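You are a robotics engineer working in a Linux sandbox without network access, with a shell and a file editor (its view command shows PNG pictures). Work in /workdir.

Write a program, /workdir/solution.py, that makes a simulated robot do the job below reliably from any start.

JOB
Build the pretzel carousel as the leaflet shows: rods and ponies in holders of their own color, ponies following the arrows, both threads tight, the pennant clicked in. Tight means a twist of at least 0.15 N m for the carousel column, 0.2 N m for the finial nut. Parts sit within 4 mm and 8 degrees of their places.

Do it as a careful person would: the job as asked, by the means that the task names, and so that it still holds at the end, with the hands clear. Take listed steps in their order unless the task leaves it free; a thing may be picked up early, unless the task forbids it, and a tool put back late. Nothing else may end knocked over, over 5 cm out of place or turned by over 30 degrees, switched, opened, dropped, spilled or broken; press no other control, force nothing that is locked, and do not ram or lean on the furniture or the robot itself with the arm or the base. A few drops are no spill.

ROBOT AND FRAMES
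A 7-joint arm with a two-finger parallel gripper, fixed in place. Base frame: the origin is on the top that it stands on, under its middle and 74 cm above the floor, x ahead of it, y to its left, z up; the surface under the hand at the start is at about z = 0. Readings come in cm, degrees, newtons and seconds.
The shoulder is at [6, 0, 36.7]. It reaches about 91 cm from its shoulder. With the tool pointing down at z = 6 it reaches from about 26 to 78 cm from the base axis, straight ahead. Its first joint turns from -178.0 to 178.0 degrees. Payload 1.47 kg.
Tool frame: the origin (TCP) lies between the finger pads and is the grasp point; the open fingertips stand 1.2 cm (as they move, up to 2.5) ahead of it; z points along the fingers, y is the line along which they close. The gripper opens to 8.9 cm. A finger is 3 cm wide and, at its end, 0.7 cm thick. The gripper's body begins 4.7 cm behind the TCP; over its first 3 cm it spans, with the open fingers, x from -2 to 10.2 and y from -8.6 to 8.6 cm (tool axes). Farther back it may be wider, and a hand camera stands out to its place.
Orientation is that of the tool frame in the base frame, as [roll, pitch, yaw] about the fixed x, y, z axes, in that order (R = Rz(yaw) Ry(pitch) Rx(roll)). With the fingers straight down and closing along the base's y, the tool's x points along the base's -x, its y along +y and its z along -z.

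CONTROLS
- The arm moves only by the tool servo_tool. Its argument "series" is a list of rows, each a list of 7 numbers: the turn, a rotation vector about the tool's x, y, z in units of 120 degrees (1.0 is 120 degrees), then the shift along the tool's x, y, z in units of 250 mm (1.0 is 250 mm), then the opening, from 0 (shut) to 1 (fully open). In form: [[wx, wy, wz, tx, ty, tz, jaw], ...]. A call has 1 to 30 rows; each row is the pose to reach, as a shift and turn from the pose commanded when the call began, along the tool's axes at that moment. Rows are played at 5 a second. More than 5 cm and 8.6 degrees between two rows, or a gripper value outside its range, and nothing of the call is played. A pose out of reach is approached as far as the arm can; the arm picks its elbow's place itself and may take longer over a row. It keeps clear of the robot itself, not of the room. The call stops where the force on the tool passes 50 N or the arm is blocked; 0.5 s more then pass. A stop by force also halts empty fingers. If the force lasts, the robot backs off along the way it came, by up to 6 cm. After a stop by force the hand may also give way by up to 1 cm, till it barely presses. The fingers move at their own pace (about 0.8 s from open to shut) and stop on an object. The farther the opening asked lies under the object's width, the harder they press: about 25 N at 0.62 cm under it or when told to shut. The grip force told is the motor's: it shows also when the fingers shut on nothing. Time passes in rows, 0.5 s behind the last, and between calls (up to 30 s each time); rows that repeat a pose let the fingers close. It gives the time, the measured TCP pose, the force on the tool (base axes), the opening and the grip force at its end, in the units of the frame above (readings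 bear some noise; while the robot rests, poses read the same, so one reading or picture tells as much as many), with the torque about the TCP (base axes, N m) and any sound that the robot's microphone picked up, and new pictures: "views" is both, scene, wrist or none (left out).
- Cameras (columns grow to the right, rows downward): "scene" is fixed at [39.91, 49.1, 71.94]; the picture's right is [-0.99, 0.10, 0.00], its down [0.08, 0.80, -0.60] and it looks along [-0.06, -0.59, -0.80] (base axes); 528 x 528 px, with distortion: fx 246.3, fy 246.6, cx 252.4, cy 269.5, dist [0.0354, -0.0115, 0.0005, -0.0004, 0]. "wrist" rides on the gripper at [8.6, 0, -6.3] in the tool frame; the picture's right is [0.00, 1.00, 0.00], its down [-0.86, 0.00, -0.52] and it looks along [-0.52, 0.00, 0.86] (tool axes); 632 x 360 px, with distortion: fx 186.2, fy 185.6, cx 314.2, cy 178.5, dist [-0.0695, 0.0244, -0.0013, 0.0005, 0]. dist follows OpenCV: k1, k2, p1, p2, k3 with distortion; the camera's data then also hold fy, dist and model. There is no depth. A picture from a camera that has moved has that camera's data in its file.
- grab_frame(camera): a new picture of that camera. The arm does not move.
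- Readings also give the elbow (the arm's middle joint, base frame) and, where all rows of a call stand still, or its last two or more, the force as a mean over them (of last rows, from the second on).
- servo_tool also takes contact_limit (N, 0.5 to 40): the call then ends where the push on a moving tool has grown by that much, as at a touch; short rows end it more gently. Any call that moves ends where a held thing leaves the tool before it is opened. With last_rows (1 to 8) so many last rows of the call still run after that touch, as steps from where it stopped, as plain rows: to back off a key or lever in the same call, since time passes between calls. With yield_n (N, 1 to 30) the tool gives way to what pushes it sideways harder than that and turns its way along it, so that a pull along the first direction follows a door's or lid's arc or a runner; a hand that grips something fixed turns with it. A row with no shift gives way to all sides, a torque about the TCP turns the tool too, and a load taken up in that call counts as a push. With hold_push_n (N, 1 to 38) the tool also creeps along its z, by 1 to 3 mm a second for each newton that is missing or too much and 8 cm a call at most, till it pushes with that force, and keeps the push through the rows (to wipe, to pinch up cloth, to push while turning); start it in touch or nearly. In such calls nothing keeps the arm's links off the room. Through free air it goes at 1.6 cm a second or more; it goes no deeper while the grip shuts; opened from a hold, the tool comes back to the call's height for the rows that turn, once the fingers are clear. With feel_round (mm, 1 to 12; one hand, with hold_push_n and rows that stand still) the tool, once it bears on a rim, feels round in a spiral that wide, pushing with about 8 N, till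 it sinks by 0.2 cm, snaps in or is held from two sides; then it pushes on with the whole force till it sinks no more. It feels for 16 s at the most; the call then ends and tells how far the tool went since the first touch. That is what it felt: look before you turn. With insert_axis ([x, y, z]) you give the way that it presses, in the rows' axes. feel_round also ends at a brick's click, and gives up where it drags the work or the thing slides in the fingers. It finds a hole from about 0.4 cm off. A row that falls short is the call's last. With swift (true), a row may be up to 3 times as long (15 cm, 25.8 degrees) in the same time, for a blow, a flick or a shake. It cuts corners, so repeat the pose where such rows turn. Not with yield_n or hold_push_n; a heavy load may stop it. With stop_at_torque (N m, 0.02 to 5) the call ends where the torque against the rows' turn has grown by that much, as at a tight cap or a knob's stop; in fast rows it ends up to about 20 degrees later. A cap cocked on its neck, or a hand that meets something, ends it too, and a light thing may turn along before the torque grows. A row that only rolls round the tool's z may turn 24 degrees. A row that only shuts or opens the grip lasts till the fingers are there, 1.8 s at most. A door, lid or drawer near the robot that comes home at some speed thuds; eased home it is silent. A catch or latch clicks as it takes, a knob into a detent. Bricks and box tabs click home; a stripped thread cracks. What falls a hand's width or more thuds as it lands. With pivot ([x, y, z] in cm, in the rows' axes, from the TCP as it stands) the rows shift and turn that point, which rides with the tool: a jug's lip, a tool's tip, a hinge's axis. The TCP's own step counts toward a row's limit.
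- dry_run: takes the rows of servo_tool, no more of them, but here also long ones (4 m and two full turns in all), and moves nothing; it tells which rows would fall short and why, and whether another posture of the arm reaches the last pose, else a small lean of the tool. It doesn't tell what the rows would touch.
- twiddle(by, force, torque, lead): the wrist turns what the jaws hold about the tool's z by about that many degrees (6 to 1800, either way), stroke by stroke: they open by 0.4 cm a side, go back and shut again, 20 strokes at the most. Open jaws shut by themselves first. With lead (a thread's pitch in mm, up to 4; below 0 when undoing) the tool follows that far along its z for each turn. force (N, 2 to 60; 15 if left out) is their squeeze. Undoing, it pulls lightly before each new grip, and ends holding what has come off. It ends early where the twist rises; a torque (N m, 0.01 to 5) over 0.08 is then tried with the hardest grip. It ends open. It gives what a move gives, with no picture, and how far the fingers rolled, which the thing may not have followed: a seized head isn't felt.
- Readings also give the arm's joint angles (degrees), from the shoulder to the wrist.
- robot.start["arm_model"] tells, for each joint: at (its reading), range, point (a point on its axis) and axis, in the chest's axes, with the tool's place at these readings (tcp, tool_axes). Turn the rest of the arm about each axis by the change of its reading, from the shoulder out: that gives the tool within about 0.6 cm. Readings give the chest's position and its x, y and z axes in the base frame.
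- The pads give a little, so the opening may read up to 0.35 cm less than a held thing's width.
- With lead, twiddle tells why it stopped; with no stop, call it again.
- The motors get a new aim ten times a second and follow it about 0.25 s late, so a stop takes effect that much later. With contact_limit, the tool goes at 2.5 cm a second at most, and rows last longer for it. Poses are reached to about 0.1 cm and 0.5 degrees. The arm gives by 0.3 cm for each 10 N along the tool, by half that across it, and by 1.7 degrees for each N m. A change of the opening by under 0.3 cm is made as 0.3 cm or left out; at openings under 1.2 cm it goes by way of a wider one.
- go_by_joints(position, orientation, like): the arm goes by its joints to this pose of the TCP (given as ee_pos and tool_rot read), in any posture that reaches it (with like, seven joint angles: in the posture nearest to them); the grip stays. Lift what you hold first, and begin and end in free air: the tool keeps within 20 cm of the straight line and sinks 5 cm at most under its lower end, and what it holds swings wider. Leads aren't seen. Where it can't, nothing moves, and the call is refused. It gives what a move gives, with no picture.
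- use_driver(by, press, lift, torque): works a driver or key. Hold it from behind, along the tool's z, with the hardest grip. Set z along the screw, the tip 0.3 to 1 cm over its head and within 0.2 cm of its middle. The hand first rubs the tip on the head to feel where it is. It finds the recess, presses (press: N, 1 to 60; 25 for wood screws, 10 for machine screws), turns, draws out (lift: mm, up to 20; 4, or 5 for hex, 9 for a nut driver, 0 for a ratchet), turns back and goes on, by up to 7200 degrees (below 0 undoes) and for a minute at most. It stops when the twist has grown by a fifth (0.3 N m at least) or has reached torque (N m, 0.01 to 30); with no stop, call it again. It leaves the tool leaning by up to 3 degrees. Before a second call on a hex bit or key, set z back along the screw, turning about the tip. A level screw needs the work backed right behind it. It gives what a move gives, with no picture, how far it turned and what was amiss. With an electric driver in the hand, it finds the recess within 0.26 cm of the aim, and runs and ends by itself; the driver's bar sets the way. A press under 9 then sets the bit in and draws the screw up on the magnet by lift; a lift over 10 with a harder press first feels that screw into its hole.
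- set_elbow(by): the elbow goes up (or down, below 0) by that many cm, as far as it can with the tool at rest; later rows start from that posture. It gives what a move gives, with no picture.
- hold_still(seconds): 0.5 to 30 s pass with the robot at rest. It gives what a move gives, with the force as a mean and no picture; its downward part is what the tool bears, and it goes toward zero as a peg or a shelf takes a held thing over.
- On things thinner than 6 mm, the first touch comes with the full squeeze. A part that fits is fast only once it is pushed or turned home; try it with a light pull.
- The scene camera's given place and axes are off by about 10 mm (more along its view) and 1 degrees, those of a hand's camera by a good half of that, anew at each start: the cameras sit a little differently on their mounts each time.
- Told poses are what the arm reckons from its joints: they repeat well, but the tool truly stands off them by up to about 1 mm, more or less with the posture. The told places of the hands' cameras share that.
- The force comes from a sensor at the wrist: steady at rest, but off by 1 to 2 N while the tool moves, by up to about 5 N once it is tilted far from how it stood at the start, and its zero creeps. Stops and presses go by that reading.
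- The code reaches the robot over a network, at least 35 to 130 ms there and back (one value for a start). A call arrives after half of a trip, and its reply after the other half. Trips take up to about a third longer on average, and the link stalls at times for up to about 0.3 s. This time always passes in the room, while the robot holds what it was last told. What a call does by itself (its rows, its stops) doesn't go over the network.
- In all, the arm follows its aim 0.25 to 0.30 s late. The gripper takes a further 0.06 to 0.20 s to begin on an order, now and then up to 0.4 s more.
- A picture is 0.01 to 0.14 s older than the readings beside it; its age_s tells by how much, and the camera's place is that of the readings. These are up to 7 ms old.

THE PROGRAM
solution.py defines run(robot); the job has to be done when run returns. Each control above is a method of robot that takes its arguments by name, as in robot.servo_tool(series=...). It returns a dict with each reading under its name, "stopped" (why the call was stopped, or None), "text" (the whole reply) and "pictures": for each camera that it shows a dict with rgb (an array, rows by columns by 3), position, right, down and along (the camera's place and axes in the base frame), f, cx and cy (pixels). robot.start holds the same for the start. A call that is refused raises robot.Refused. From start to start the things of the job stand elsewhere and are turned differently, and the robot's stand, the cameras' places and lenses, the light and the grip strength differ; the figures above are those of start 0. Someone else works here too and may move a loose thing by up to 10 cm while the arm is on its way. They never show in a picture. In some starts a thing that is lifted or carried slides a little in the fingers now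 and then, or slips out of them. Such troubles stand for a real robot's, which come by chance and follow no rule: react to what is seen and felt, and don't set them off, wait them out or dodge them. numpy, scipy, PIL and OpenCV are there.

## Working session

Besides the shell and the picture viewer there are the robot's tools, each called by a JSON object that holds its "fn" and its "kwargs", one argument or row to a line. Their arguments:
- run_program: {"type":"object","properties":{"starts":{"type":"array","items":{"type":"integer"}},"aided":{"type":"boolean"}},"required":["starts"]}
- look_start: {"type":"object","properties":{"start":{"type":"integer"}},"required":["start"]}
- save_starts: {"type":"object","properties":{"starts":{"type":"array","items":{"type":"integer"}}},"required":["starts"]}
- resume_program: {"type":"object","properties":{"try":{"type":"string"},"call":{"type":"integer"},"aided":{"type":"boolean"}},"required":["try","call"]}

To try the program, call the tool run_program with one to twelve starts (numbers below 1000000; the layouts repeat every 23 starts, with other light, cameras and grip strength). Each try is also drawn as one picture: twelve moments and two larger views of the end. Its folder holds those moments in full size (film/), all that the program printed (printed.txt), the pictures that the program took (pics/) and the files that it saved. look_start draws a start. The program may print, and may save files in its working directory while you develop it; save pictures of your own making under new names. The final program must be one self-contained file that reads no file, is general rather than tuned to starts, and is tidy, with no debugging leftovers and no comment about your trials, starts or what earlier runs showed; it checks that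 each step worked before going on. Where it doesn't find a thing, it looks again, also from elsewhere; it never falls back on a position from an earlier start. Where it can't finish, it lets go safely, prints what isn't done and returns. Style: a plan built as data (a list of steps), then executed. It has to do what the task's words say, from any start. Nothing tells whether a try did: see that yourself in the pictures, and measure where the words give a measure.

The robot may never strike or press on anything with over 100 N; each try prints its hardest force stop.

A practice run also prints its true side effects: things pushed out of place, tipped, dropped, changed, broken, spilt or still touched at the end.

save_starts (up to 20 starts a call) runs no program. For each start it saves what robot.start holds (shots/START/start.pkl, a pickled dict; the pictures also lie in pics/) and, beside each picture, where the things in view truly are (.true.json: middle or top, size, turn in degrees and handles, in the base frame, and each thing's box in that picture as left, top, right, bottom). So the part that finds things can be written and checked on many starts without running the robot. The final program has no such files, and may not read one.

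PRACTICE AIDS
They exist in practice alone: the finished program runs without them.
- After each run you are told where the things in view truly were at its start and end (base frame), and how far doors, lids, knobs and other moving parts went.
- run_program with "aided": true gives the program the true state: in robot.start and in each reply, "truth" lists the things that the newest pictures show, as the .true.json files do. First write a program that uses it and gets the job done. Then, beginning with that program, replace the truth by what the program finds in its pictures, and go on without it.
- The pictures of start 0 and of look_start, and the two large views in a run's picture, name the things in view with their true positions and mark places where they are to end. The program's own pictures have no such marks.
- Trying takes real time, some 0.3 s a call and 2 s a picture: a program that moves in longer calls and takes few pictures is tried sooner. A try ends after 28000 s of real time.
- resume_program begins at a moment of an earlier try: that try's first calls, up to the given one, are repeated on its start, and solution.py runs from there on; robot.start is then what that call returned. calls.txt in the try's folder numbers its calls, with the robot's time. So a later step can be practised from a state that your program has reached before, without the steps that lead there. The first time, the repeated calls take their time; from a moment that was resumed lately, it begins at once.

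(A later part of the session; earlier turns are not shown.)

```bash
cd /workdir && cat src/0_head.py src/i_motion.py src/j_arm.py src/m_plan.py
```

```text
"""Builds the pretzel carousel.

The hand's camera surveys the table and fits a model of each part to its pictures (Eyes). The leaflet's steps are
then laid out as a list (make_plan) and carried out one by one (Job): grips and routes are chosen in the model
(Planner, Motion), parts are taken and seated by sight and touch (Hands), and each step is checked before the next.
Lengths are in cm, angles in degrees, forces in N and twists in N m.
"""
import collections
import contextlib
import dataclasses
import functools
import itertools
import math
import operator

import cv2
import numpy as np
from scipy.sparse.csgraph import dijkstra
from scipy.spatial.transform import Rotation


class Trouble(Exception):
    """Something did not go as planned; 'thing' is what has to be looked for because of it."""

    def __init__(self, message, thing=None):
        super().__init__(message)
        self.thing = thing


class NoWay(Trouble):
    """The planner finds no grip or no route."""


class Missing(Trouble):
    def __init__(self, thing):
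        super().__init__(f"the {thing} is not where it was", thing)


# ---------------------------------------------------------------- postures and routes

BRANCHES = [(0, 0), (30, 0), (-30, 0), (60, 0), (-60, 0), (85, 0), (-85, 0), (30, 1), (-30, 1), (60, 1), (-60, 1)]
LEAST_SLACK = np.array([8, 8, 8, 3.5, 10, 12, 12])
WRIST_BEND = 145.0
JUMP = 12.0
FOLD_MARGIN = 1.8
ARM_MARGIN = 2.5
TRAVEL_MARGIN = 2.2


def padded(balls, margin):
    return balls + (0, 0, 0, margin)


def hand_balls(width, load=np.zeros((0, 4))):
    return np.r_[finger_balls(width), palm_balls(width), load]


class Motion:
    """Finds postures and routes that keep the arm, and the balls that ride on its tool, off given blocks.
    All margins are scaled by 'caution'."""

    def __init__(self, start):
        self.kin, self.caution = Kinematics(start), 1.0
        self.kin.limits[5, 1] = min(self.kin.limits[5, 1], WRIST_BEND)

    def fold(self, Q):
        """How far the forearm and the wrist are from meeting the shoulder."""
        P, upper, outer = arm_centres(self.kin.links(Q)), ARM_LINKS <= 1, ARM_LINKS >= 4
        apart = ARM_BALLS[upper, 3:] + ARM_BALLS[outer, 3] + 1.2
        return (np.linalg.norm(P[:, upper, None] - P[:, None, outer], axis=3) - apart).min(axis=(1, 2))

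    def within_limits(self, Q):
        return (self.kin.slack(Q) > LEAST_SLACK * self.caution).all(axis=-1) & (self.fold(Q) > FOLD_MARGIN * self.caution)

    def strain(self, Q):
        """Cost of postures: near a limit or a singularity the arm is apt to swing its elbow."""
        tight = np.maximum(0, 1 - np.c_[self.kin.slack(Q) / LEAST_SLACK, self.fold(Q) / FOLD_MARGIN] / 3).sum(axis=-1)
        return (2.5 * tight + np.abs(Q[..., 2]) / 45 + 1.2 * (np.abs(Q[..., 4]) > 100)
                + 1.5 * np.maximum(0, 1 - np.abs(Q[..., 5]) / 20) + 2 * np.maximum(0, 1 - Q[..., 3] / 40))

    def postures(self, goals):
        """For each goal, its postures as (strain, joints), the easiest first."""
        found = [[] for _ in goals]
        for roll, flip in BRANCHES if len(goals) else ():
            Q, ok = self.kin.solve(goals, roll, flip)
            strain = self.strain(Q)
            for k in np.flatnonzero(ok & self.within_limits(Q)):
                found[k].append((strain[k], Q[k]))
        return [sorted(options, key=first) for options in found]

    def spare(self, q, riders, blocks):
        """Room to spare in one posture; below 0 something is too near."""
        links = self.kin.links(q[None])[0]
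        arm = np.c_[arm_centres(links), ARM_BALLS[:, 3]]
        riders = moved_balls(links[6] @ self.kin.tool, riders)
        trunk, outer = arm[ARM_LINKS <= 2], np.r_[arm[ARM_LINKS == 5], riders[::3]]
        own = (np.linalg.norm(trunk[:, None, :3] - outer[:, :3], axis=2) - trunk[:, 3:] - outer[:, 3]).min()
        own = min(own - 1.0, self.fold(q[None])[0] - 0.5)
        return min(blocks.gap(padded(arm[ARM_LINKS > 0], ARM_MARGIN * max(self.caution, 0.8))), blocks.gap(riders), own)

    def swing(self, a, b):
        """Postures on the way from a to b, close enough to miss nothing between them."""
        n = math.ceil(np.abs(b - a) @ (0.8, 0.8, 0.5, 0.6, 0.35, 0.35, 0.15) / 1.5) + 1
        return np.linspace(a, b, n + 1)

    def route(self, a, b, riders, blocks, escapes=0):
        """Postures to pass on the way from a to b, b included; None where there is no way."""
        riders = padded(riders, TRAVEL_MARGIN - 0.4)
        floors = {0: min(0, self.spare(a, riders, blocks) - 0.2), 1: min(0, self.spare(b, riders, blocks) - 0.2)}
        nodes = np.array([a, b] + self.vias(a, b, riders, blocks, escapes))
        cost = np.linalg.norm((nodes[:, None] - nodes) * (1, 1, 0.6, 0.8, 0.6, 0.6, 0.4), axis=2) + 25
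        free = set()
        for _ in range(150 + 3 * escapes):
            _, before = dijkstra(cost, indices=1, return_predecessors=True)
            if before[0] < 0:
                return None
            path = [0]
            while path[-1] != 1:
                path.append(before[path[-1]])
            for i, j in zip(path, path[1:]):
                if (i, j) not in free:
                    Q = self.swing(nodes[i], nodes[j])
                    floor = np.linspace(floors.get(i, 0), floors.get(j, 0), len(Q))
                    order = np.random.default_rng(0).permutation(len(Q))
                    if any(self.spare(Q[k], riders, blocks) < floor[k] for k in order):
                        cost[i, j] = cost[j, i] = np.inf
                        break
                    free.add((i, j))
            else:
                return list(nodes[path[1:]])
        return None

    def vias(self, a, b, riders, blocks, escapes):
        """Free postures that a route may use: both ends raised or drawn in, some scattered between them,
        and so many escapes scattered round each end."""
        seeds, goals, rng = [], [], np.random.default_rng(1)
        for q in (a, b, (a + b) / 2):
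            T = self.kin.forward(q)[0]
            out = (T[:3, 3] - self.kin.shoulder) * (1, 1, 0)
            for rise, pull in itertools.product((6, 13, 22, 32), (0, 0.6)):
                seeds.append(q)
                goals.append(shifted(T, rise * UP + pull * (42 / norm(out) - 1) * out))
        Q, ok = self.kin.refine(seeds, np.array(goals))
        Q = Q[ok]
        if len(Q):
            mixes = np.where(rng.random((60, 7)) < 0.5, Q[rng.integers(len(Q), size=60)], Q[rng.integers(len(Q), size=60)])
            Q = np.r_[Q, mixes + rng.normal(0, 12, (60, 7))]
        Q = np.r_[Q, np.repeat([a, b], escapes, axis=0) + rng.normal(0, 18, (2 * escapes, 7))]
        return [q for q in Q[(self.kin.slack(Q) > 3).all(axis=1)] if self.spare(q, riders, blocks) > 0.3]

    def legs(self, a, b):
        """The swing from a to b, cut into legs over which the tool stays near a straight line."""
        P = self.kin.forward(np.linspace(a, b, 9))[:, :3, 3]
        astray = np.linalg.norm(P - np.linspace(P[0], P[-1], 9), axis=1).max()
        if astray < 14 and P[:, 2].min() > min(P[0, 2], P[-1, 2]) - 3:
            return [b]
        return self.legs(a, (a + b) / 2) + self.legs((a + b) / 2, b)

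    def along(self, q, poses):
        """The postures that the arm takes as its tool follows poses from q, as far as it can without a jump."""
        for pose in poses:
            Q, ok = self.kin.refine([q], pose[None], range(7))
            if not (ok & self.within_limits(Q))[0] or np.abs(Q - q).max() > JUMP:
                return
            q = Q[0]
            yield q


# ---------------------------------------------------------------- the arm

class Arm:
    """The robot's controls in terms of frames, with the latest readings. It is the host of what it holds."""

    def __init__(self, robot):
        self.robot, self.reading, self.guests, self.clicks, self.arrived = robot, robot.start, [], 0, True
        self.asked, self.asked_width = self.T, min(robot.start["gripper_width"], FULL_OPENING)

    @property
    def T(self):
        return frame(self.reading["ee_pos"], Rotation.from_euler("xyz", self.reading["tool_rot"], degrees=True).as_matrix())

    @property
    def joints(self):
        return np.array(self.reading["joint angles"], float)

    @property
    def width(self):
        return self.reading["gripper_width"]

    @property
    def force(self):
        return np.array(self.reading["contact_force"], float)

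    def call(self, control, asked=None, **arguments):
        """Uses a control; 'asked' is the pose that it leaves commanded, where that is known."""
        try:
            self.reading = getattr(self.robot, control)(**arguments)
        except self.robot.Refused as refusal:
            raise Trouble(f"{control} was refused: {refusal}") from refusal
        there = asked is not None and norm((asked - self.T)[:3, 3]) < 0.4 and turn_between(asked, self.T) < 2
        self.arrived = there and not self.reading["stopped"]
        self.asked = asked if self.arrived else self.T
        self.clicks += any(line.startswith("heard") and ("snap" in line or "click" in line)
                           for line in self.reading["text"].splitlines())
        return self.reading

    def play(self, rows, **options):
        """Plays rows of a shift (cm) and a turn (degrees) in the tool's frame; tells whether it got to their end."""
        series = [[*map(float, np.r_[row[3:] / 120, row[:3] / 25]), self.asked_width / FULL_OPENING] for row in rows]
        self.call("servo_tool", self.asked @ twist(rows[-1]), series=series, views="none", **options)
        return self.arrived

    def slide(self, goal, step=3.0, turn=6.0, **options):
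        """Moves the tool straight to the goal; tells whether it got there without a stop."""
        for _ in range(6):
            way = untwist(inv(self.asked) @ goal)
            n = max(1, math.ceil(norm(way[:3]) / step), math.ceil(norm(way[3:]) / turn))
            rows = [way * k / n for k in range(1, min(n, 29) + 1)]
            if not self.play(rows + rows[-1:], **options):
                break
            if n <= 29:
                return True
        return False

    def roll(self, angle):
        """Turns the last joint by an angle, the long way round if need be."""
        self.play(np.linspace(np.zeros(6), (0, 0, 0, 0, 0, angle), 2 + int(abs(angle) / 13)))

    def set_jaws(self, width):
        self.asked_width = min(max(width, 0.0), FULL_OPENING)
        self.play([np.zeros(6)])

    def swing(self, goal, posture):
        yaw = yaw_of(goal)
        R = rot("z", -yaw) @ goal[:3, :3]
        orientation = [heading((R[1, 1], -R[1, 2])), heading((R[0, 0], -R[2, 0])), yaw]
        self.call("go_by_joints", goal, position=goal[:3, 3].tolist(), orientation=orientation, like=posture.tolist())

    def picture(self, camera="wrist"):
        return self.robot.grab_frame(camera=camera)["pictures"][camera]


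# ---------------------------------------------------------------- choosing grips

# 'path' runs from the tool's pose at the thing by way of the gate, where the load is free, into the open.
Stance = collections.namedtuple("Stance", "path posture turn")
Move = collections.namedtuple("Move", "cost grip seat stances")

# Costs: of a move that needs no second thought, of a new grip, of shifting the base, of a step that can't be done.
EASY, REGRIP, SHIFT, NO_WAY = 8.0, 4.0, 3.0, 100.0
HOVER = 4.5


def awkwardness(T, shoulder):
    """How far a place is from the handiest distance to the arm."""
    return abs(norm((T[:3, 3] - shoulder)[:2]) - 45)


class Stances:
    """The ways to hold a thing at one place, by grip and turn. They are worked out only as far as they matter."""

    def __init__(self, planner, thing, grips, seat=None, near=None):
        self.motion, self.thing = planner.motion, thing
        self.blocks = planner.scene.obstacles(thing.family())
        self.lift = (seat or thing.seat or Seat(None, None)).lift
        self.spins = bool(seat and seat.spins)
        places = [(turn, seat_pose(seat, turn)) for turn in seat.turns] if seat else [(0, thing.T)]
        known, self.ways = {}, []
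        self.index = np.zeros((len(grips), len(places)), int)
        for (i, grip), (j, (turn, T)) in itertools.product(enumerate(grips), enumerate(places)):
            key = (grip.opening, *np.round((T @ grip.pose)[:3].ravel() + 1e-4, 2))
            if key not in known:
                known[key] = len(self.ways)
                self.ways.append((grip, T))
            self.index[i, j] = known[key]
        self.turns = [turn for turn, _ in places]
        tools = [T @ grip.pose for grip, T in self.ways]
        self.postures = [sorted(((strain + planner.mistrust(tool) + (0 if near is None else norm(q - near) / 150), q)
                                 for strain, q in options), key=first)
                         for tool, options in zip(tools, self.motion.postures(tools))]
        self.cost = np.array([options[0][0] if options else np.inf for options in self.postures])
        self.cramp, self.paths = {}, {}

    def work_out(self, k):
        """Takes way k one stage further; tells whether it was already worked out in full."""
        if k in self.paths:
            return True
        if k not in self.cramp:
            self.cramp[k] = self.crampedness(*self.ways[k])
        else:
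            path = self.way_out(*self.ways[k], self.postures[k][0][1])
            if path:
                self.paths[k] = path
            else:
                del self.postures[k][0]
        self.cost[k] = self.postures[k][0][0] + self.cramp[k] if self.postures[k] else np.inf
        return False

    def crampedness(self, grip, T):
        tool, own = T @ grip.pose, self.thing.shape.blocks.moved(T)
        fingers = moved_balls(tool, np.r_[finger_balls(grip.opening), finger_balls(grip.width)])
        palm = np.r_[palm_balls(grip.opening), palm_balls(grip.width)]
        finger_gap, palm_gap = self.blocks.gap(fingers), self.blocks.gap(moved_balls(tool, palm))
        if self.spins:
            palm_gap = min(self.blocks.gap(moved_balls(tool @ flat(0, 0, turn), palm)) for turn in range(0, 360, 20)) - 0.6
        palm_gap = min(palm_gap, own.gap(moved_balls(tool, palm)) + 0.2)
        if finger_gap < 0.1 - grip.brush or palm_gap < 0.4 * self.motion.caution:
            return np.inf
        return 30 * max(0, 0.1 - finger_gap) + 2 * max(0, 1 - finger_gap / 0.6) + 2 * max(0, 1 - palm_gap / 1.5)

    def way_out(self, grip, T, q):
        """The path and its last posture, if it is free both for the open hand and for the loaded one.
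        On a path that runs sideways, the open fingers have to keep well off the thing itself."""
        tool = T @ grip.pose
        load = moved_balls(inv(grip.pose), self.thing.shape.balls)
        empty, shut, loaded = hand_balls(grip.opening), hand_balls(grip.width), hand_balls(grip.width, load)
        own = self.thing.shape.blocks.moved(T)
        around = self.blocks + own
        rise = [shifted(tool, h * UP) for h in np.linspace(0, self.lift, math.ceil(self.lift / 1.2) + 1)]
        outward = (tool[:3, 3] - self.motion.kin.shoulder) * (1, 1, 0)
        handier = outward / norm(outward) * np.sign(45 - norm(outward))

        def free(posture, riders, margin):
            return (self.motion.spare(posture, padded(empty, margin), around) > 0
                    and self.motion.spare(posture, padded(riders, margin), self.blocks) > 0)

        slants = [(up * UP + aside * handier, 0.4) for up, aside in ((0.8, 0.6), (0.6, 0.8))]
        for direction, leeway in [(UP, 0), (-tool[:3, 2], 0)] + slants:
            poses = rise + [shifted(rise[-1], s * direction) for s in np.arange(1.2, 20, 1.2)]
            passed = []
            for k, (pose, posture) in enumerate(zip(poses, self.motion.along(q, poses))):
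                grazes = k >= len(rise) and own.gap(moved_balls(pose, finger_balls(grip.opening))) < leeway - grip.brush
                if grazes or not free(posture, loaded if k >= len(rise) else shut, 0.05 - grip.brush):
                    break
                passed.append((pose, posture))
                if lowest(pose, loaded) > CRUISE and k >= len(rise) and free(posture, loaded, TRAVEL_MARGIN):
                    break
            if len(passed) < len(rise):
                return None
            for pose, posture in passed[:len(rise) - 1:-1]:
                if free(posture, loaded, TRAVEL_MARGIN):
                    return [tool, rise[-1], pose], posture
        return None

    def best(self):
        """For each grip, its cheapest way so far."""
        return self.index[np.arange(len(self.index)), self.cost[self.index].argmin(axis=1)]

    def joints(self, ways):
        return np.array([self.postures[k][0][1] if self.postures[k] else np.zeros(7) for k in ways])

    def stance(self, i, k):
        return Stance(*self.paths[k], self.turns[list(self.index[i]).index(k)])


def cheapest(grips, seat, *places):
    """The cheapest grip that serves at all the places, or None. A long swing between them counts against it."""
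    while grips:
        ways = [place.best() for place in places]
        total = np.array([grip.cost for grip in grips]) + sum(place.cost[k] for place, k in zip(places, ways))
        swings = np.diff([place.joints(k) for place, k in zip(places, ways)], axis=0)
        i = int(np.argmin(total + np.linalg.norm(swings, axis=2).sum(axis=0) / 90))
        if not np.isfinite(total[i]):
            break
        if all(place.work_out(k[i]) for place, k in zip(places, ways)):
            return Move(total[i], grips[i], seat, [place.stance(i, k[i]) for place, k in zip(places, ways)])
    return None


def suited(grips, seat):
    """The grips that serve at a seat: where the thing is to be spun, only those along its axis."""
    return [grip for grip in grips if grip.pose[2, 2] < -0.998 or not seat.spins]


class Planner:
    """Chooses how to take a thing to its seat, if need be by way of another place."""

    def __init__(self, motion, scene):
        self.motion, self.scene, self.failed = motion, scene, []

    def mistrust(self, tool):
        """Extra cost for a tool pose like one that has led to trouble."""
        return 2 * sum(norm((tool - other)[:3, 3]) < 2 and turn_between(tool, other) < 12 for other in self.failed) ** 2

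    def hold(self, thing, grips, seat=None, near=None):
        """How to hold a thing at a seat, or where it is."""
        return cheapest(grips, seat, Stances(self, thing, grips, seat, near))

    def at_seat(self, thing, seat, near=None):
        return self.hold(thing, suited(thing.shape.rests["upright"].grips, seat), seat, near)

    def transfer(self, thing, seat, known, near=None):
        """How to take a thing straight to a seat. 'known' keeps the stances at both places for later calls."""
        grips, places = suited(thing.grips(), seat), []
        for place, T, joints in ((None, thing.T, near), (seat, seat_pose(seat, seat.turns[0]), None)):
            key = (thing.rest, len(grips), place is None, T.tobytes())
            known[key] = known.get(key) or Stances(self, thing, grips, place, joints)
            places.append(known[key])
        return cheapest(grips, seat, *places)

    def stopovers(self, thing, rest):
        """Seats where a thing can be put down for a new grip; each way round counts as one where that matters."""
        shoulder, berths = self.motion.kin.shoulder, [seat for seat in thing.berths if seat.rest == rest]
        free = sorted(self.scene.vacant(berths, thing), key=lambda seat: awkwardness(seat_pose(seat), shoulder))
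        if len(thing.shape.turns) == 1:
            free = [seat._replace(turns=(turn,)) for seat in free for turn in seat.turns if turn % 45 == 0]
        return free if berths else list(itertools.islice(self.scene.spots(thing, shoulder, rest), 4))

    def next_move(self, thing, seat, near=None):
        """The first move toward the seat, with a cost for the whole way; None if there is no way.
        On that way a thing may be stood up, and be put down elsewhere once as it lies and once as it stands."""
        known = {}

        def search(joints, may_shift):
            best = self.transfer(thing, seat, known, joints)
            for rest in ["upright"] * (thing.rest != "upright") + [thing.rest] * may_shift:
                stands_up = rest != thing.rest
                for stopover in self.stopovers(thing, rest):
                    if best and best.cost < (EASY if best.seat is seat else EASY + REGRIP):
                        return best
                    move = self.transfer(thing, stopover, known, joints)
                    if not move or (best and move.cost + REGRIP >= best.cost):
                        continue
                    with in_thought([thing]):
                        thing.settle(stopover, move.stances[1].turn)
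                        onward = search(None, stands_up)
                    if onward and (not best or onward.cost + REGRIP < best.cost):
                        best = move._replace(cost=max(move.cost, onward.cost) + REGRIP)
            return best

        hopeful = self.transfer(thing, seat, known, near) or (self.at_seat(thing, seat) and self.hold(thing, thing.grips()))
        return search(near, True) if hopeful else None

    def snatch(self, thing, near):
        """How to pick a loose thing up roughly where it lies askew, hemmed in or at a bad distance; the move has no seat."""
        handy = self.scene.roomy(thing) and awkwardness(thing.T, self.motion.kin.shoulder) < 18
        if thing.host or (thing.grips() and (len(thing.shape.rests) == 1 or handy)):
            return None
        return self.hold(thing, [grip for grip in thing.shape.rough if (thing.T @ grip.pose)[2, 2] < -0.3], near=near)

    def put_down(self, thing, grip, seat, near, misses):
        """How to bring a thing that is in the hand to the seat, or else to a holder or the table. After every two
        misses one more of these is passed over; for a pony also the stalls, which are as tight as the slots."""
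        choices = [[seat] if seat and suited([grip], seat) else [], self.stopovers(thing, "upright")]
        choices += [self.stopovers(thing, rest) for rest in thing.shape.rests if rest != "upright"]
        places = itertools.chain(*choices[misses // 2 * (1 + (thing.shape is PONY)):])
        return next(filter(None, (self.hold(thing, [grip], place, near) for place in places)), None)

    def lay_downs(self, thing, riders, near):
        """Tool poses and postures that hold a thing over the bare table as nearly at rest as they can, the best first."""
        name = list(thing.shape.rests)[-1]
        ups = np.array([rest.pose[2, :3] for key, rest in thing.shape.rests.items() if key != "upright"] or [UP])
        spots = itertools.islice(self.scene.spots(thing, self.motion.kin.shoulder, name), 0, 5, 2)
        tools = [hand_pose(seat.pose[:3, 3], side, lean) @ frame(R=rot("x", roll))
                 for seat, side, lean, roll in itertools.product(spots, ROUND[::2], LEANS[:5], (0, -20, 20))]
        tools = [shifted(tool, (HOVER - lowest(tool, riders)) * UP) for tool in tools]
        options = [(strain + self.mistrust(tool) + norm(q - near) / 100 - 12 * max(ups @ (tool @ thing.local)[2, :3])
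                    + 2 * lowest(tool @ thing.local, thing.shape.balls), tool, q)
                   for tool, postures in zip(tools, self.motion.postures(tools)) for strain, q in postures]
        return [option[1:] for option in sorted(options, key=first)]

    def toil(self, steps, seats_only=False, enough=np.inf):
        """How much harder than easy the steps would be, as the scene stands."""
        total = 0.0
        with in_thought([step.thing for step in steps]):
            for thing, seat in ((step.thing, step.seat) for step in steps):
                if total < enough and not seats_only:
                    move = self.next_move(thing, seat)
                    total += max(0, move.cost - EASY - REGRIP * (move.seat is not seat)) if move else NO_WAY
                elif total < enough and (seat.spins or thing.shape is PONY):
                    move = self.at_seat(thing, seat)
                    total += max(0, move.cost - EASY / 2) if move else NO_WAY
                thing.settle(seat, seat.turns[0])
        return total

    def better_site(self, base, steps):
        """A seat for the base at which the steps are much easier than where it stands, or None."""
        bound = self.toil(steps, seats_only=True) - SHIFT
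        sites = [Seat(None, base.T), *itertools.islice(self.scene.spots(base, self.motion.kin.shoulder, apart=5), 30)]
        ranked = []
        for turn, site in itertools.product((0, 20, -20, 10, -10, 30), sites):
            if bound > 0 and sum(cost < 1 for cost, _ in ranked) < 3:
                with in_thought([base]):
                    base.settle(site, turn)
                    ranked.append((self.toil(steps, True, min(bound, NO_WAY)), site._replace(turns=(turn,))))
        ranked = [site for cost, site in sorted(ranked, key=lambda rank: int(rank[0])) if cost < min(bound, NO_WAY)]
        best, least = None, self.toil(steps) - SHIFT if ranked else 0
        for site in itertools.islice((site for site in ranked if least > 0 and self.transfer(base, site, {})), 4):
            with in_thought([base]):
                base.settle(site, site.turns[0])
                cost = self.toil(steps, enough=least)
            if cost < least:
                best, least = site, cost - SHIFT
        return best
```

```bash
cd /workdir && cat src/f_shapes.py src/p_kit.py; cat devrun.py sol_dev.py sol_drop.py t_edge.py
```

```text
# ---------------------------------------------------------------- the kit's shapes (cm, z up from each part's foot)

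ROUND = tuple(range(0, 360, 15))
LEANS = (-45, -30, -15, 0, 15, 30, 45)
FLANKS = {"on its left": 1, "on its right": -1}
EDGEWISE = frame(R=rot("x", 90))

# 'swivel' is the yaw by which the shutting fingers turn the thing, 'brush' how far they may have to edge other things aside.
Grip = collections.namedtuple("Grip", "pose width opening cost swivel brush", defaults=(0.0, 0.0, 0.0))
Rest = collections.namedtuple("Rest", "pose grips")


def pinches(point, width, sides, leans=LEANS, best=0, cost=0.0, short=0.0):
    """Grips round a vertical through the point, with the fingers' lowest corner at the point's height."""
    grips = []
    for side, lean in itertools.product(sides, leans):
        corner = 1.2 * np.clip(lean / 35, -1, 1)
        offset = polar(short * np.sign(lean), side, (1.5 - abs(corner)) * abs(math.sin(math.radians(lean))))
        pose = hand_pose(point + offset, side, lean) @ frame((-corner, 0, -tip_reach(width)))
        grips.append(Grip(pose, width, round(width + 1.2, 1), cost + (abs(lean - best) / 30) ** 2))
    return grips


def snatches(contacts, middle, width, closing, angles, cost=0.0):
    """Rough grips from all round the y axis of the turn 'closing', with the fingertips just past the points of contact."""
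    grips = []
    for angle, flip, depth, brush in itertools.product(angles, (0, 180), (0, 0.25, 0.9), (0, 0.3)):
        R = closing @ rot("y", angle) @ rot("z", flip)
        place = (*(middle @ R)[:2], (contacts @ R)[:, 2].max() + depth - tip_reach(width))
        grips.append(Grip(frame(R @ place, R), width, round(width + 1.2 - 1.7 * brush, 1),
                          cost + 0.5 / (depth + 0.25) + 8 * brush, brush=brush))
    return grips


def edge_snatches(profile):
    """Rough grips on the rim of a flat thing in the x-z plane, wherever the pads meet two points that face each other."""
    rim = np.insert(np.linspace(profile, np.roll(profile, -1, axis=0), 8).reshape(-1, 2), 1, 0, axis=1)
    grips = []
    for angle, offset in itertools.product(range(0, 180, 10), np.arange(-7, 7, 0.6)):
        closing = rot("y", angle) @ rot("z", 90)
        _, along, across = (rim @ closing).T
        swept, pressed = (np.abs(across - offset) < half for half in (1.75, 1.25))
        low, high = along[swept].min(initial=9), along[swept].max(initial=-9)
        pairs = itertools.product(*(np.flatnonzero(pressed & (np.abs(along - end) < 0.05)) for end in (low, high)))
        skew, pair = min(((abs(across[i] - across[j]), [i, j]) for i, j in pairs), default=(9, None))
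        if skew < 0.27 * (high - low) and high - low > 1.5:
            grips += snatches(rim[pair], closing @ (0, (low + high) / 2, offset), round(high - low, 1), closing,
                              (70, 90, 110, 250, 270, 290), 1 + 10 * skew / (high - low))
    return grips


def rest(grips, pose=np.eye(4)):
    """A way to lie on the table; the grips are given as it lies there."""
    return Rest(pose, [grip._replace(pose=inv(pose) @ grip.pose) for grip in grips])


def on_its_side(height, tilt=90.0):
    return frame((0, 0, height), rot("y", tilt))


class Shape:
    """solids give the outline, blocks the bulk, spots the colours seen from afar and body those seen from close by;
    turns are the yaws that leave it the same. The jaws shut by 'squeeze' under its width: a little for what is brittle.
    The rough grips serve to pick it up however it has fallen."""

    def __init__(self, solids, blocks, spots, turns=(0,), rests=None, squeeze=FULL_OPENING, body=None, rough=()):
        self.solids, self.blocks, self.turns, self.squeeze = solids, blocks, turns, squeeze
        self.spots, self.body = ([(colour, np.array(P, float)) for colour, P in groups] for groups in (spots, body or spots))
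        self.rests = rests or {"upright": rest([])}
        self.rough = rough or [grip for way in self.rests.values() for grip in way.grips]
        self.balls = blocks.balls()


def stack(*tiers):
    return sum((cylinder(*tier) for tier in tiers), Blocks())


def on_axis(*heights):
    return [(0, 0, z) for z in heights]


BASE_TOP = 2.6
SLOTS = [flat(0, 0, 60 * k) @ flat(7.44, 0, 90, BASE_TOP) for k in range(6)]
CUPS = [flat(0, 0, 60 * k + 30) @ flat(4.01, 0, 0, BASE_TOP) for k in range(6)]
ARROWS = [flat(0, 0, 60 * k + 30) @ flat(7.85, 0, 90, BASE_TOP) for k in range(6)]
POCKET = rectangle(1.05, 0.39)[::-1]
SLOT_RIM = [(x, y, 1.2) for x in (-0.9, 0, 0.9) for y in (-0.55, 0.55)]
CUP_RIM = ring(0.9, 1.6, 6)

BASE = Shape(
    [Lathe([(9.2, 0), (9.2, BASE_TOP), (0, BASE_TOP)], pitch=0.8)]
    + [Prism(outline, 0, 1.2, T) for T in SLOTS for outline in (rectangle(1.41, 0.75), POCKET)]
    + [Lathe([(1.075, 0), (1.075, 1.62), (0.8, 1.62), (0.55, 0)], T) for T in CUPS],
    stack((9.2, 0, BASE_TOP), (0.4, BASE_TOP, 3.9))
    + sum((box(-1.41, 1.41, -0.75, 0.75, 0, 1.2, T) for T in SLOTS), Blocks())
    + sum((cylinder(1.075, 0, 1.62, T) for T in CUPS), Blocks()),
    [("brown", np.r_[ring(1.8, BASE_TOP, 6), ring(6.3, BASE_TOP, 6, 30), ring(8.5, BASE_TOP, 12, 15)]),
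     ("paint", np.concatenate([apply(T, SLOT_RIM[::5]) for T in SLOTS])),
     ("candy", np.concatenate([apply(T, CUP_RIM[::3]) for T in CUPS]))],
    turns=range(0, 360, 60),
    rests={"upright": rest(pinches((0, 0, 2.8), 0.8, ROUND))})

COLUMN = Shape(
    [Lathe([(0, 0), (1.47, 0), (1.47, 1.6), (1.12, 1.6), (1.12, 7.8), (0.8, 7.8), (0.8, 14), (0.39, 14),
            (0.39, 17.1), (0, 17.1)])],
    stack((1.47, 0, 1.6), (1.12, 1.6, 7.8), (0.8, 7.8, 14), (0.39, 14, 17.1)),
    [("brass", [(0, y, 0.8) for y in (-0.8, 0, 0.8)]), ("candy", [(0, y, z) for y in (-0.6, 0.6) for z in (2.5, 4, 5.5, 7)]),
     ("white", on_axis(9, 10.5, 12, 13.3))],
    turns=ROUND,
    rests={"lying": rest([grip for along, width, cost in ((6, 2.2, 0), (3.6, 2.2, 1), (10.1, 1.6, 2))
                          for grip in pinches((along, 0, 0.25), width, (0, 180), cost=cost)], on_its_side(1.47, 93)),
           "upright": rest(pinches((0, 0, 11.3), 1.6, ROUND) + pinches((0, 0, 5.2), 2.2, ROUND, (-45, 45), cost=0.5))})

GUIDE_HOLES = ring(4, 0, 6, 30)

GUIDE = Shape(
    [Lathe([(0.85, 0), (5.5, 0), (5.5, 0.5), (1.39, 0.5), (1.39, 2), (0.85, 2), (0.85, 0)])]
    + [Lathe([(2, 0.5), (0.95, 0.5), (0.95, 0), (2, 0)], frame(p)) for p in GUIDE_HOLES],
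    stack((5.5, 0, 0.5), (1.39, 0.5, 2)),
    [("brass", np.r_[ring(2.2, 0.5, 6), ring(4.4, 0.5, 6), ring(4.9, 0.5, 12, 15)]), ("table", GUIDE_HOLES)],
    turns=range(0, 360, 60),
    rests={"upright": rest(pinches((0, 0, 0.7), 2.7, ROUND, (-45, -36, -25, 25, 36, 45), best=-10))})

ROD = Shape(
    [Lathe([(0, 0), (0.55, 0), (0.55, 3.0), (0.72, 3.3), (0.72, 11.7)], pitch=0.5),
     Lathe([polar(0.72, a)[:2] + (0, 11.68) for a in (-15, 10, 30, 50, 70, 90)], pitch=0.15)],
    stack((0.55, 0, 3.2), (0.72, 3.2, 11.85), (0.45, 11.85, 12.25)),
    [("own", on_axis(4.5, 6.5, 8.5, 10, 11.5))],
    turns=ROUND,
    rests={"upright": rest(pinches((0, 0, 10.3), 1.4, ROUND, best=8)),
           "lying": rest([grip for along, height, cost in ((10.5, 0.15, 0), (10.5, 0.45, 1), (8.5, 0.15, 3), (6, 0.15, 5))
                          for grip in pinches((along, 0, height), 1.4, (0, 180), cost=cost)], on_its_side(0.72))},
    squeeze=0.38,
    body=[("own", on_axis(3.8, 5.5, 7, 8.5, 10, 11.9)), ("baked", on_axis(0.5, 1.5, 2.6))])

PONY_PROFILE = [
    (-2.32, 3.19), (-2.09, 3.73), (-1.86, 3.68), (-1.87, 2.93), (-2.19, 2.23), (-2.21, 1.53), (-1.88, 1.53), (-1.75, 2.22),
    (-1.15, 2.89), (-0.32, 2.89), (-0.32, 1.5), (-1, 1.39), (-1, 0), (1, 0), (1, 1.39), (0.32, 1.5), (0.32, 2.88),
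    (1.09, 2.87), (1.41, 2.1), (1.3, 1.48), (1.59, 1.47), (1.84, 2.09), (1.63, 2.82), (2.12, 2.8), (2.41, 2.27),
    (2.61, 2.32), (2.45, 3.04), (1.74, 3.54), (1.81, 4.64), (2.31, 4.42), (2.63, 4.52), (2.64, 4.77), (1.94, 5.65),
    (1.85, 5.99), (1.54, 5.69), (0.98, 5.41), (0.36, 4.4), (-0.8, 4.3), (-1.29, 4.34), (-1.6, 4.17), (-2.15, 4.23),
    (-2.61, 3.74), (-2.68, 2.9)]
SADDLE = [(-0.82, 4.3), (-0.8, 3.42), (-0.24, 3.21), (0.31, 3.42), (0.35, 4.4)]

NOSE_TO_TAIL = (pinches((0, 0, 1.9), 5.3, (90, 270), LEANS + (-38, -22, 22, 38))
                + pinches((0, 0, 1.4), 5.3, (90, 270), LEANS + (-38, -22, 22, 38), cost=0.8)
                + pinches((0, 0, 1.9), 5.3, (90, 270), (-45, -38, 12, 15, 18, 30, 38), cost=2.0, short=0.6)
                + pinches((0, 0, 1.9), 5.3, (90, 270), (12,), cost=3.0, short=1.2))


def lying_pony(side):
    """The rest on one of its flanks. From the table it is taken straight from above; the slanting grips with which
    it can be stood up reach past it, so they serve only on a perch."""
    pose = frame((0, 0, 0.4), rot("x", -90 * side))
    straight = rest(pinches((0, side * 3.45, 0.12), 5.3, (90, 270), (-5, 0, 5))
                    + pinches((0, side * -0.3, 0.12), 2.0, (90, 270), (0,), cost=1.0), pose).grips
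    slanting = NOSE_TO_TAIL + pinches((0, 0, 1.9), 5.3, (90, 270), (-60, -52, 52, 60))
    return Rest(pose, [grip for grip in straight + slanting if (pose @ grip.pose)[2, 2] < -0.45])


PONY = Shape(
    [Prism(PONY_PROFILE, -0.4, 0.4, EDGEWISE, faces=(1, -1))]
    + [Prism(SADDLE, 0.4 * face, 0.4 * face, EDGEWISE, faces=(face,)) for face in (1, -1)],
    box(-1.0, 1.0, -0.35, 0.35, 0, 1.4) + box(-0.32, 0.32, -0.35, 0.35, 1.4, 2.85) + box(-2.6, 2.6, -0.4, 0.4, 2.85, 4.2)
    + box(0.8, 2.3, -0.4, 0.4, 4.2, 5.6) + cylinder(0.2, 4.2, 6.0),
    [("own", [(-1.4, 0, 3.6), (0.8, 0, 3.5), (1.25, 0, 4.2), (1.5, 0, 5.1)])],
    rests={"upright": rest(NOSE_TO_TAIL + pinches((-0.2, 0, 2.9), 0.8, (0, 180), cost=1.5)),
           **{name: lying_pony(side) for name, side in FLANKS.items()}},
    squeeze=0.45,
    body=[("own", [(-2.35, 0, 3.7), (-1.4, 0, 3.6), (0.8, 0, 3.5), (1.25, 0, 4.2), (1.5, 0, 5.2), (2.3, 0, 4.75),
                   (-1.95, 0, 2.1), (1.6, 0, 2.1)]), ("brass", [(0, 0, 2.2), (-0.65, 0, 0.5), (0.65, 0, 0.5)])],
    rough=snatches([(2.65, 0, 4.7), (-2.65, 0, 3.4), (2.6, 0, 2.3)], (0, 0, 3.5), 5.3, rot("z", 90), ROUND)
    + snatches([(-0.8, 0, 3.6), (0.4, 0, 4.2), (0.4, 0, 3.0)], (0, 0, 3.6), 0.8, np.eye(3), ROUND)
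    + edge_snatches(PONY_PROFILE))

CANOPY = Shape(
    [Lathe([(9.1, 0), (9.2, 0), (9.2, 1.6), (4.8, 3.9), (1.28, 4.6), (1.28, 5.8), (0.45, 5.8), (0.45, 4.6)], pitch=0.4)],
    stack((9.2, 0, 1.6), (8.2, 1.6, 2.5), (6.5, 2.5, 3.4), (4.8, 3.4, 4.1), (2.6, 4.1, 4.55), (1.28, 4.55, 5.8)),
    [("candy", np.r_[ring(3.2, 4.2, 7), ring(6, 3.3, 11)]), ("candy", ring(8.3, 2.1, 17)), ("pink", ring(7, 2.8, 21)),
     ("brass", ring(0.8, 5.8, 4))],
    turns=ROUND,
    rests={"upright": rest(pinches((0, 0, 4.72), 2.55, ROUND, best=-10))})

NUT = Shape(
    [Lathe([(0, 0), (1.38, 0), (1.38, 1.37), (0.8, 1.75), (0.8, 2.7), (0.46, 2.7), (0.3, 2.4)], pitch=0.2)],
    stack((1.38, 0, 1.4), (0.8, 1.4, 2.7)),
    [("brass", ring(0.85, 1.2, 6))],
    turns=ROUND,
    rests={"upright": rest(pinches((0, 0, 0.2), 2.7, ROUND)),
           "lying": rest(pinches((2.1, 0, 0.12), 2.7, (0, 180), (-45, 45)), on_its_side(1.38))})

PENNANT = Shape(
    [Lathe([(0, 0), (0.27, 0), (0.27, 4.45), (0, 4.45)], pitch=0.2),
     Prism([(0.27, 2.15), (3.5, 3.0), (0.27, 4.2)], -0.17, 0.17, EDGEWISE, 0.2, (1, -1))],
    cylinder(0.27, 0, 4.45) + box(0.3, 1.7, -0.15, 0.15, 2.45, 3.8) + box(1.7, 3.1, -0.15, 0.15, 2.8, 3.3),
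    [("green", [(0.6, 0, 2.6), (0.6, 0, 3.7), (1.6, 0, 3.1), (2.6, 0, 3.05)]), ("brass", on_axis(0.5, 1.3, 2.1, 3.6))],
    rests={"upright": rest([grip._replace(opening=opening, swivel=swivel)
                            for size, opening in ((0, 2.2), (35, 2.4), (35, 3.4), (55, 3.0), (55, 3.8), (55, 4.6))
                            for swivel in {size, -size}
                            for grip in pinches((0, 0, 2.0), 0.6, (swivel, swivel + 180), LEANS + (-38, 38), cost=size / 12)]),
           **{name: rest(pinches((1.62, 3.0 * side, 0.1), 3.7, (90, 270)), frame((0, 0, 0.27), rot("x", -90 * side)))
              for name, side in FLANKS.items()}})

PENNANT_PUSHES = [grip._replace(opening=0) for grip in pinches((0, 0, 4.9), 0, ROUND, (-15, 0, 15))]

SOCKETS = [flat(0, 7.6 - 3.8 * k, 0, 1.2) for k in range(6)]
PERCHES = [flat(0, 5.7 - 3.8 * k, yaw, 3.0) for k in range(5) for yaw in (0, 180)]
PENNANT_SOCKET = flat(0, 11.8, 0, 1.27)
PENNANT_SAG = frame(R=rot("y", 7))

RACK = Shape(
    [Prism([(-2.4, -13.25), (2.4, -13.25), (2.4, 13.75), (-2.4, 13.75)], 0, 1.2, pitch=0.6, faces=(1, -1))],
    box(-2.4, 2.4, -13.25, 13.75, 0, 1.2) + cylinder(0.7, 1.2, 2.3, flat(0, 11.8))
    + sum((cylinder(1.05, 0, 1.8, T) for T in SOCKETS), Blocks()),
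    [("wood", [(x, y, 1.2) for x in (-1.7, 1.7) for y in np.linspace(-12.3, 12.8, 9)]),
     ("wood", [(-1.3, 12.8, 1.2), (0, 13.1, 1.2), (1.3, 12.8, 1.2)])])

STALLS = [flat(x, y, 0, 1.0) for x in (-4.3, 4.3) for y in (-6, 0, 6)]

TRAY = Shape(
    [Prism(rectangle(7.77, 8.42), 0, 0.9, pitch=0.6, faces=(1, -1))]
    + [Prism(outline, -0.1, 0.91, T) for T in STALLS for outline in (rectangle(1.34, 0.68), POCKET)],
    box(-7.8, 7.8, -8.5, 8.5, 0, 0.95) + sum((box(-1.4, 1.4, -0.72, 0.72, 0, 0.95, T) for T in STALLS), Blocks()),
    [("wood", [(x, y, 1) for x in (-7, -3.5, 0, 3.5, 7) for y in (-7.7, -3, 3, 7.7)])],
    turns=(0, 180))

PEG_BLOCK = Shape(
    [Prism(rectangle(3.2, 3.2), 0, 1.2, faces=(1, -1))],
    box(-3.2, 3.2, -3.2, 3.2, 0, 1.2) + cylinder(0.4, 1.2, 2.4),
    [("wood", [(x, y, 1.2) for x in (-2.4, 0, 2.4) for y in (-2.4, 0, 2.4) if x or y])],
    turns=range(0, 360, 90))

SHEET = frame(R=rot("x", 61))

LEAFLET = Shape(
    [Prism([(-21, 0), (21, 0), (21, 30.4), (-21, 30.4)], -0.1, 0, SHEET, 1.5, (1, -1))],
    box(-21, 21, 0, 30.4, -0.6, 0, SHEET) + box(-21, 21, 1, 19.3, 0, 0.5) + box(-14, 14, 0, 24, -8, 0, SHEET),
    [("white", apply(SHEET, [(x, y, 0) for x in np.linspace(-20, 20, 9) for y in rows])) for rows in ((1.2,), (9, 18, 28))]
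    + [("white", apply(SHEET, [(x, y, 0) for y in (1.2, 4, 7)])) for x in (-20, 20)]
    + [("table", [(x, -1.2, 0) for x in np.linspace(-20, 20, 9)]), ("inside", [(-12, 15, 0), (12, 15, 0)])])

SLIM = (ROD, COLUMN, PENNANT)
CARRIERS = (BASE, RACK, TRAY, PEG_BLOCK)


# ---------------------------------------------------------------- the kit and the plan

@dataclasses.dataclass
class Step:
    """Steps of one stage may be taken in any order; 'skill' is the method of Job that carries the step out."""
    stage: int
    skill: str
    thing: Thing
    seat: Seat = None
    done: bool = False
    tries: int = 0
    put_off: int = 0

    def __str__(self):
        return f"{self.skill.replace('_', ' ')} the {self.thing}"


class Kit:
    """The things of the job, each in its holder. 'ride' is 0 where the arrows run counter-clockwise, else 180."""

    def __init__(self):
        self.base, self.column, self.guide = Thing("base", BASE), Thing("column", COLUMN), Thing("rod guide", GUIDE)
        self.canopy, self.nut = Thing("canopy", CANOPY), Thing("finial nut", NUT)
        self.rack, self.tray = Thing("rod rack", RACK), Thing("pony tray", TRAY)
        self.leaflet, self.peg_block = Thing("leaflet", LEAFLET), Thing("peg block", PEG_BLOCK)
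        sockets = [Seat(self.rack, T, ROUND, 2.6, 1.8) for T in SOCKETS]
        stalls = [Seat(self.tray, T, (0, 180), 1.6, 0.95) for T in STALLS]
        perches = [Seat(self.rack, T @ flat(0, -2 * side) @ PONY.rests[name].pose, (0,), 1.0, 3.0, rest=name)
                   for T in PERCHES for name, side in FLANKS.items()]
        self.rods = [Thing("rod", ROD, "candy", sockets).settle(seat) for seat in sockets]
        self.ponies = [Thing("pony", PONY, "paint", stalls + perches).settle(seat) for seat in stalls]
        socket = Seat(self.rack, PENNANT_SOCKET, ROUND, 1.8, 1.0)
        self.pennant = Thing("pennant", PENNANT, None, [socket]).settle(socket)
        self.loose = [self.base, self.leaflet, self.canopy, self.rack, self.tray, self.guide, self.peg_block,
                      self.column, self.nut]
        self.ride = 0


def make_plan(kit, shoulder):
    """The leaflet's steps. Rods and ponies go to holders of their own colour, those at a handy distance first."""
    def on_column(height, lift, depth, turns=ROUND, spins=False):
        return Seat(kit.base, flat(0, 0, 0, height), turns, lift, depth, spins)

    def matched(parts, holders):
        for part in sorted(parts, key=lambda part: awkwardness(part.T, shoulder)):
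            yield part, holders.pop([colour for colour, _ in holders].index(part.colour))[1]

    colours = [colour for colour, _ in kit.base.marks]
    cups = [(colour, Seat(kit.base, T, ROUND, 9.3, 1.6, guide=kit.guide)) for colour, T in zip(colours[:6], CUPS)]
    slots = [(colour, Seat(kit.base, T, (kit.ride,), 2.0, 1.1)) for colour, T in zip(colours[6:], SLOTS)]
    return [Step(1, "make_room_round", kit.base),
            Step(2, "screw_on", kit.column, on_column(3.1, 1.8, 0.8, spins=True)),
            Step(3, "seat", kit.guide, on_column(10.4, 10.3, 1.2, GUIDE.turns)),
            *(Step(4, "seat", rod, seat) for rod, seat in matched(kit.rods, cups)),
            *(Step(5, "seat", pony, seat) for pony, seat in matched(kit.ponies, slots)),
            Step(6, "look_over", kit.base),
            Step(7, "seat", kit.canopy, on_column(13.0, 7.7, 1.2)),
            Step(8, "screw_on", kit.nut, on_column(19.65, 1.0, 0.8, spins=True)),
            Step(9, "click_in", kit.pennant, on_column(20.6, 1.8, 0.9))]


# development: runs lib's job with logging of calls and fits
import sys; sys.path.insert(0,'/workdir')
import lib, dev, pickle, numpy as np, builtins, traceback, time, resource
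from lib import *
SH={k:v for k,v in vars(lib).items() if isinstance(v,Shape)}
class Pk(pickle.Pickler):
    def persistent_id(s,o):
        if isinstance(o,Shape): return [k for k,v in SH.items() if v is o][0]
        if isinstance(o,dev.Spy): return 'robot'
def save(o,path): Pk(open(path,'wb')).dump(o)
def load(path,robot=None):
    class Up(pickle.Unpickler):
        def persistent_load(s,k): return robot if k=='robot' else SH[k]
    return Up(open(path,'rb')).load()
def room(t):
    x,y=t.half; far=-np.sign(inv(t.T)[1,3]); b=STAND+box(-x,x,far*y,far*(y+80),-10,TALLEST,t.T)
    for s in(-1,1): b+=box(s*(x-2),s*(x+80),-200,200,-10,200,t.T)
    return b
def err(t,T,truth):
    c=[x for x in (truth or []) if x['name'].split()[-1]==t.name.split()[-1] and (not t.colour or t.colour in x['name'])]
    if not c: return ''
    b=t.shape.balls; mid=apply(T,((b[:,:3]-b[:,3:]).min(0)+(b[:,:3]+b[:,3:]).max(0))/2*(0,0,1)); x=min(c,key=lambda x:norm(mid-x['centre']))
    return '| at %s err %s tilt %s'%(x['centre'],np.round(mid-x['centre'],2),x['tilt'])
def main(robot,resume=None,drops=None,skip=()):
    pickle.dump(dict(robot.start),open('start.pkl','wb'))
    r=dev.Spy(robot); P=dev.P; t0=time.time()
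    def pr(*a):
        P('##',*a,'[%.0fs]'%(time.time()-t0)); builtins.print(*a)
    lib.print=pr
    adj=lib.adjust
    def adjust(fits,views,*a,**k):
        B=[f.thing.T for f in fits]; out=adj(fits,views,*a,**k)
        if len(fits)==1 and getattr(r,'busy',0):
            f=fits[0]; t=f.thing; D=inv(f.about)@t.T@inv(B[0])@f.about; e=''
            c=[x for x in (r.truth or []) if x['name'].split()[-1]==t.name.split()[-1]]
            if c:
                mid=apply(t.T,(t.shape.balls[:,:3].min(0)+t.shape.balls[:,:3].max(0))/2*(0,0,1)); x=min(c,key=lambda x:norm(mid-x['centre']))
                e='| err %s z0 %.1f/%.1f tilt %s'%(np.round(mid-x['centre'],2)[:2],t.T[2,3],x['foot_top_z'][0],x['tilt'])
                if t.shape in(BASE,GUIDE,PONY): e+=' dyaw %.1f'%wrap(yaw_of(t.T)-x['yaw'],60)
            P('   fit',t,'HELD' if t.held else '','n%d m%.2f'%(f.count,f.match),np.round(D[:3,3],2),np.round(Rotation.from_matrix(D[:3,:3]).as_rotvec(degrees=True),1),e)
        return out
    lib.adjust=adjust
    prep=Job.prepare
    def prepare(s):
        if resume:
            j=load(resume,r); s.__dict__.update(j.__dict__); s.arm.reading=robot.start; r.calls=int(resume.split('job')[-1].split('.')[0])
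            s.scene.table.room=room(s.scene.table)
        else: prep(s)
        r.busy=1; r.job=s; pr('prepared')
    Job.prepare=prepare
    co=Job.carry_out
    def carry_out(s,step):
        save(s,'job%04d.pkl'%r.calls); return co(s,step)
    Job.carry_out=carry_out
    lik=Eyes.likeliest
    def likeliest(s,thing,views,seats,spot,reach):
        r.busy=0; save((s,thing,seats,spot,reach,[v.n for v in views]),'loc%04d.pkl'%r.calls); out=lik(s,thing,views,seats,spot,reach); r.busy=1
        P('   locate',thing,len(views),'conv %.2f'%out[0],'tilt %.0f'%np.degrees(np.arccos(np.clip(out[1][2,2],-1,1))),err(thing,out[1],r.truth)); return out
    Eyes.likeliest=likeliest
    if drops:
        rng=np.random.default_rng(int(abs(robot.start['pictures']['scene']['position'][0])*1000)); wd=Hands.withdraw; sw=Mover.swing; cd=Hands.come_down; plan={}
        def let(a,t):
            plan[id(t)]=None; P('## DROP',t,np.round(t.T[:3,3],1)); w=a.asked_width; a.set_jaws(a.width+1.0); a.play([np.zeros(6)]*2); a.set_jaws(w)
        def mode(a):
            t=next(iter(a.guests),None)
            if t and id(t) not in plan: plan[id(t)]=rng.choice(['lift','way','down'],p=drops.get('p',(.3,.5,.2))) if rng.random()<drops.get(t.name,0) else None
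            return t,plan.get(id(t))
        def withdraw(h):
            t,m=mode(h.arm)
            if m=='lift' and h.way_back: h.arm.slide(frame(h.arm.T[:3,3]+rng.uniform(.1,1)*(h.way_back[-1]-h.arm.T[:3,3]),h.arm.T[:3,:3]),1.2); let(h.arm,t)
            wd(h)
        def swing(m,posture,goal=None,halvings=3):
            t,k=mode(m.arm)
            if k=='way' and halvings==3 and (goal is not None or rng.random()<.5):
                plan[id(t)]=None; sw(m,m.arm.joints+rng.uniform(.1,1)*(posture-m.arm.joints)); let(m.arm,t); raise Trouble('the held thing left the tool')
            return sw(m,posture,goal,halvings)
        def come_down(h,stance,aim):
            g=cd(h,stance,aim); t,m=mode(h.arm)
            if m=='down': h.arm.slide(frame(h.arm.T[:3,3]+rng.uniform(0,.8)*(h.way_back[-1]-h.arm.T[:3,3]),h.arm.T[:3,:3]),1.2); h.way_back.pop(0); let(h.arm,t); raise Trouble('the held thing left the tool')
            return g
        Hands.withdraw=withdraw; Mover.swing=swing; Hands.come_down=come_down
    if skip:
        mp=lib.make_plan; lib.make_plan=lambda *a:[s for s in mp(*a) if s.thing.name not in skip and s.skill not in skip]
    if resume: Job.__init__=lambda s,robot:None
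    call=Arm.call
    def call2(s,control,asked=None,**k):
        out=call(s,control,asked,**k)
        if asked is not None and not out['stopped']: r.errs.append((control,len(k.get('series',[])),untwist(inv(asked)@s.T),(s.T-asked)[:3,3]))
        return out
    Arm.call=call2; r.errs=[]
    look=Eyes.look
    def look2(s):
        v=look(s); v.n=r.n-1
        rd=s.arm.reading; s.arm.reading={k:x for k,x in rd.items() if k not in('pictures','truth')}
        save(s,'s%03d.pkl'%(r.n-1)); s.arm.reading=rd; return v
    Eyes.look=look2
    try: lib.run(r)
    except Exception: P(traceback.format_exc()); raise
    finally: pickle.dump(r.errs,open('errs.pkl','wb')); P('## end real %.0fs cpu %.0fs mem %d'%(time.time()-t0,time.process_time(),resource.getrusage(0).ru_maxrss/1024))
import sys; sys.path.insert(0,'/workdir')
import devrun
def run(robot): devrun.main(robot)
import sys; sys.path.insert(0,'/workdir')
import devrun
def run(robot): devrun.main(robot,drops={'pony':.8},skip=('canopy','finial nut','pennant'))
import sys,glob,time; sys.path.insert(0,'/workdir')
import devrun
from lib import *
seen=set(); part=int(sys.argv[1])
for d in sorted(glob.glob('runs/04[12]_start*'),key=lambda d:int(d.split('start')[1])%23):
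    lay=int(d.split('start')[1])%23
    if lay in seen or lay%2!=part: continue
    seen.add(lay)
    j=devrun.load(sorted(glob.glob(d+'/job*.pkl'))[0]); k=j.kit; tb=j.scene.table; t0=time.time()
    j.motion.caution=1.3; site=j.planner.better_site(k.base,[s for s in j.plan if s.seat]); j.motion.caution=1.0
    b0=tb.inset(k.base.T[:3,3])
    if site: k.base.settle(site,site.turns[0])
    t1=time.time()
    m=j.planner.next_move(k.column,j.plan[1].seat,j.arm.joints)
    toil=j.planner.toil([s for s in j.plan if s.seat])
    if m:
        a,b=m.stances; r=j.motion.route(a.posture,b.posture,hand_balls(2.2,moved_balls(inv(m.grip.pose),COLUMN.balls)),j.scene.obstacles([k.column]))
        Q=np.concatenate([j.motion.swing(p,q) for p,q in zip([a.posture]+r,r)]) if r else np.array([a.posture]); P=j.motion.kin.forward(Q)[:,:3,3]
    print(lay,'half',tb.half.round(0),'base %.0f'%b0,'-> %.0f %s'%(tb.inset(k.base.T[:3,3]),k.base.T[:2,3].round(0)) if site else '','| column %.0f'%tb.inset(k.column.T[:3,3]),
      m and ('direct' if m.seat.host else 'stop %.0f'%tb.inset(m.seat.pose[:3,3]))+' cost %.1f way min %.0f zmax %.0f'%(m.cost,tb.inset(P).min(),P[:,2].max()),'toil %.1f'%toil,'%.0fs'%(t1-t0),flush=True)
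```

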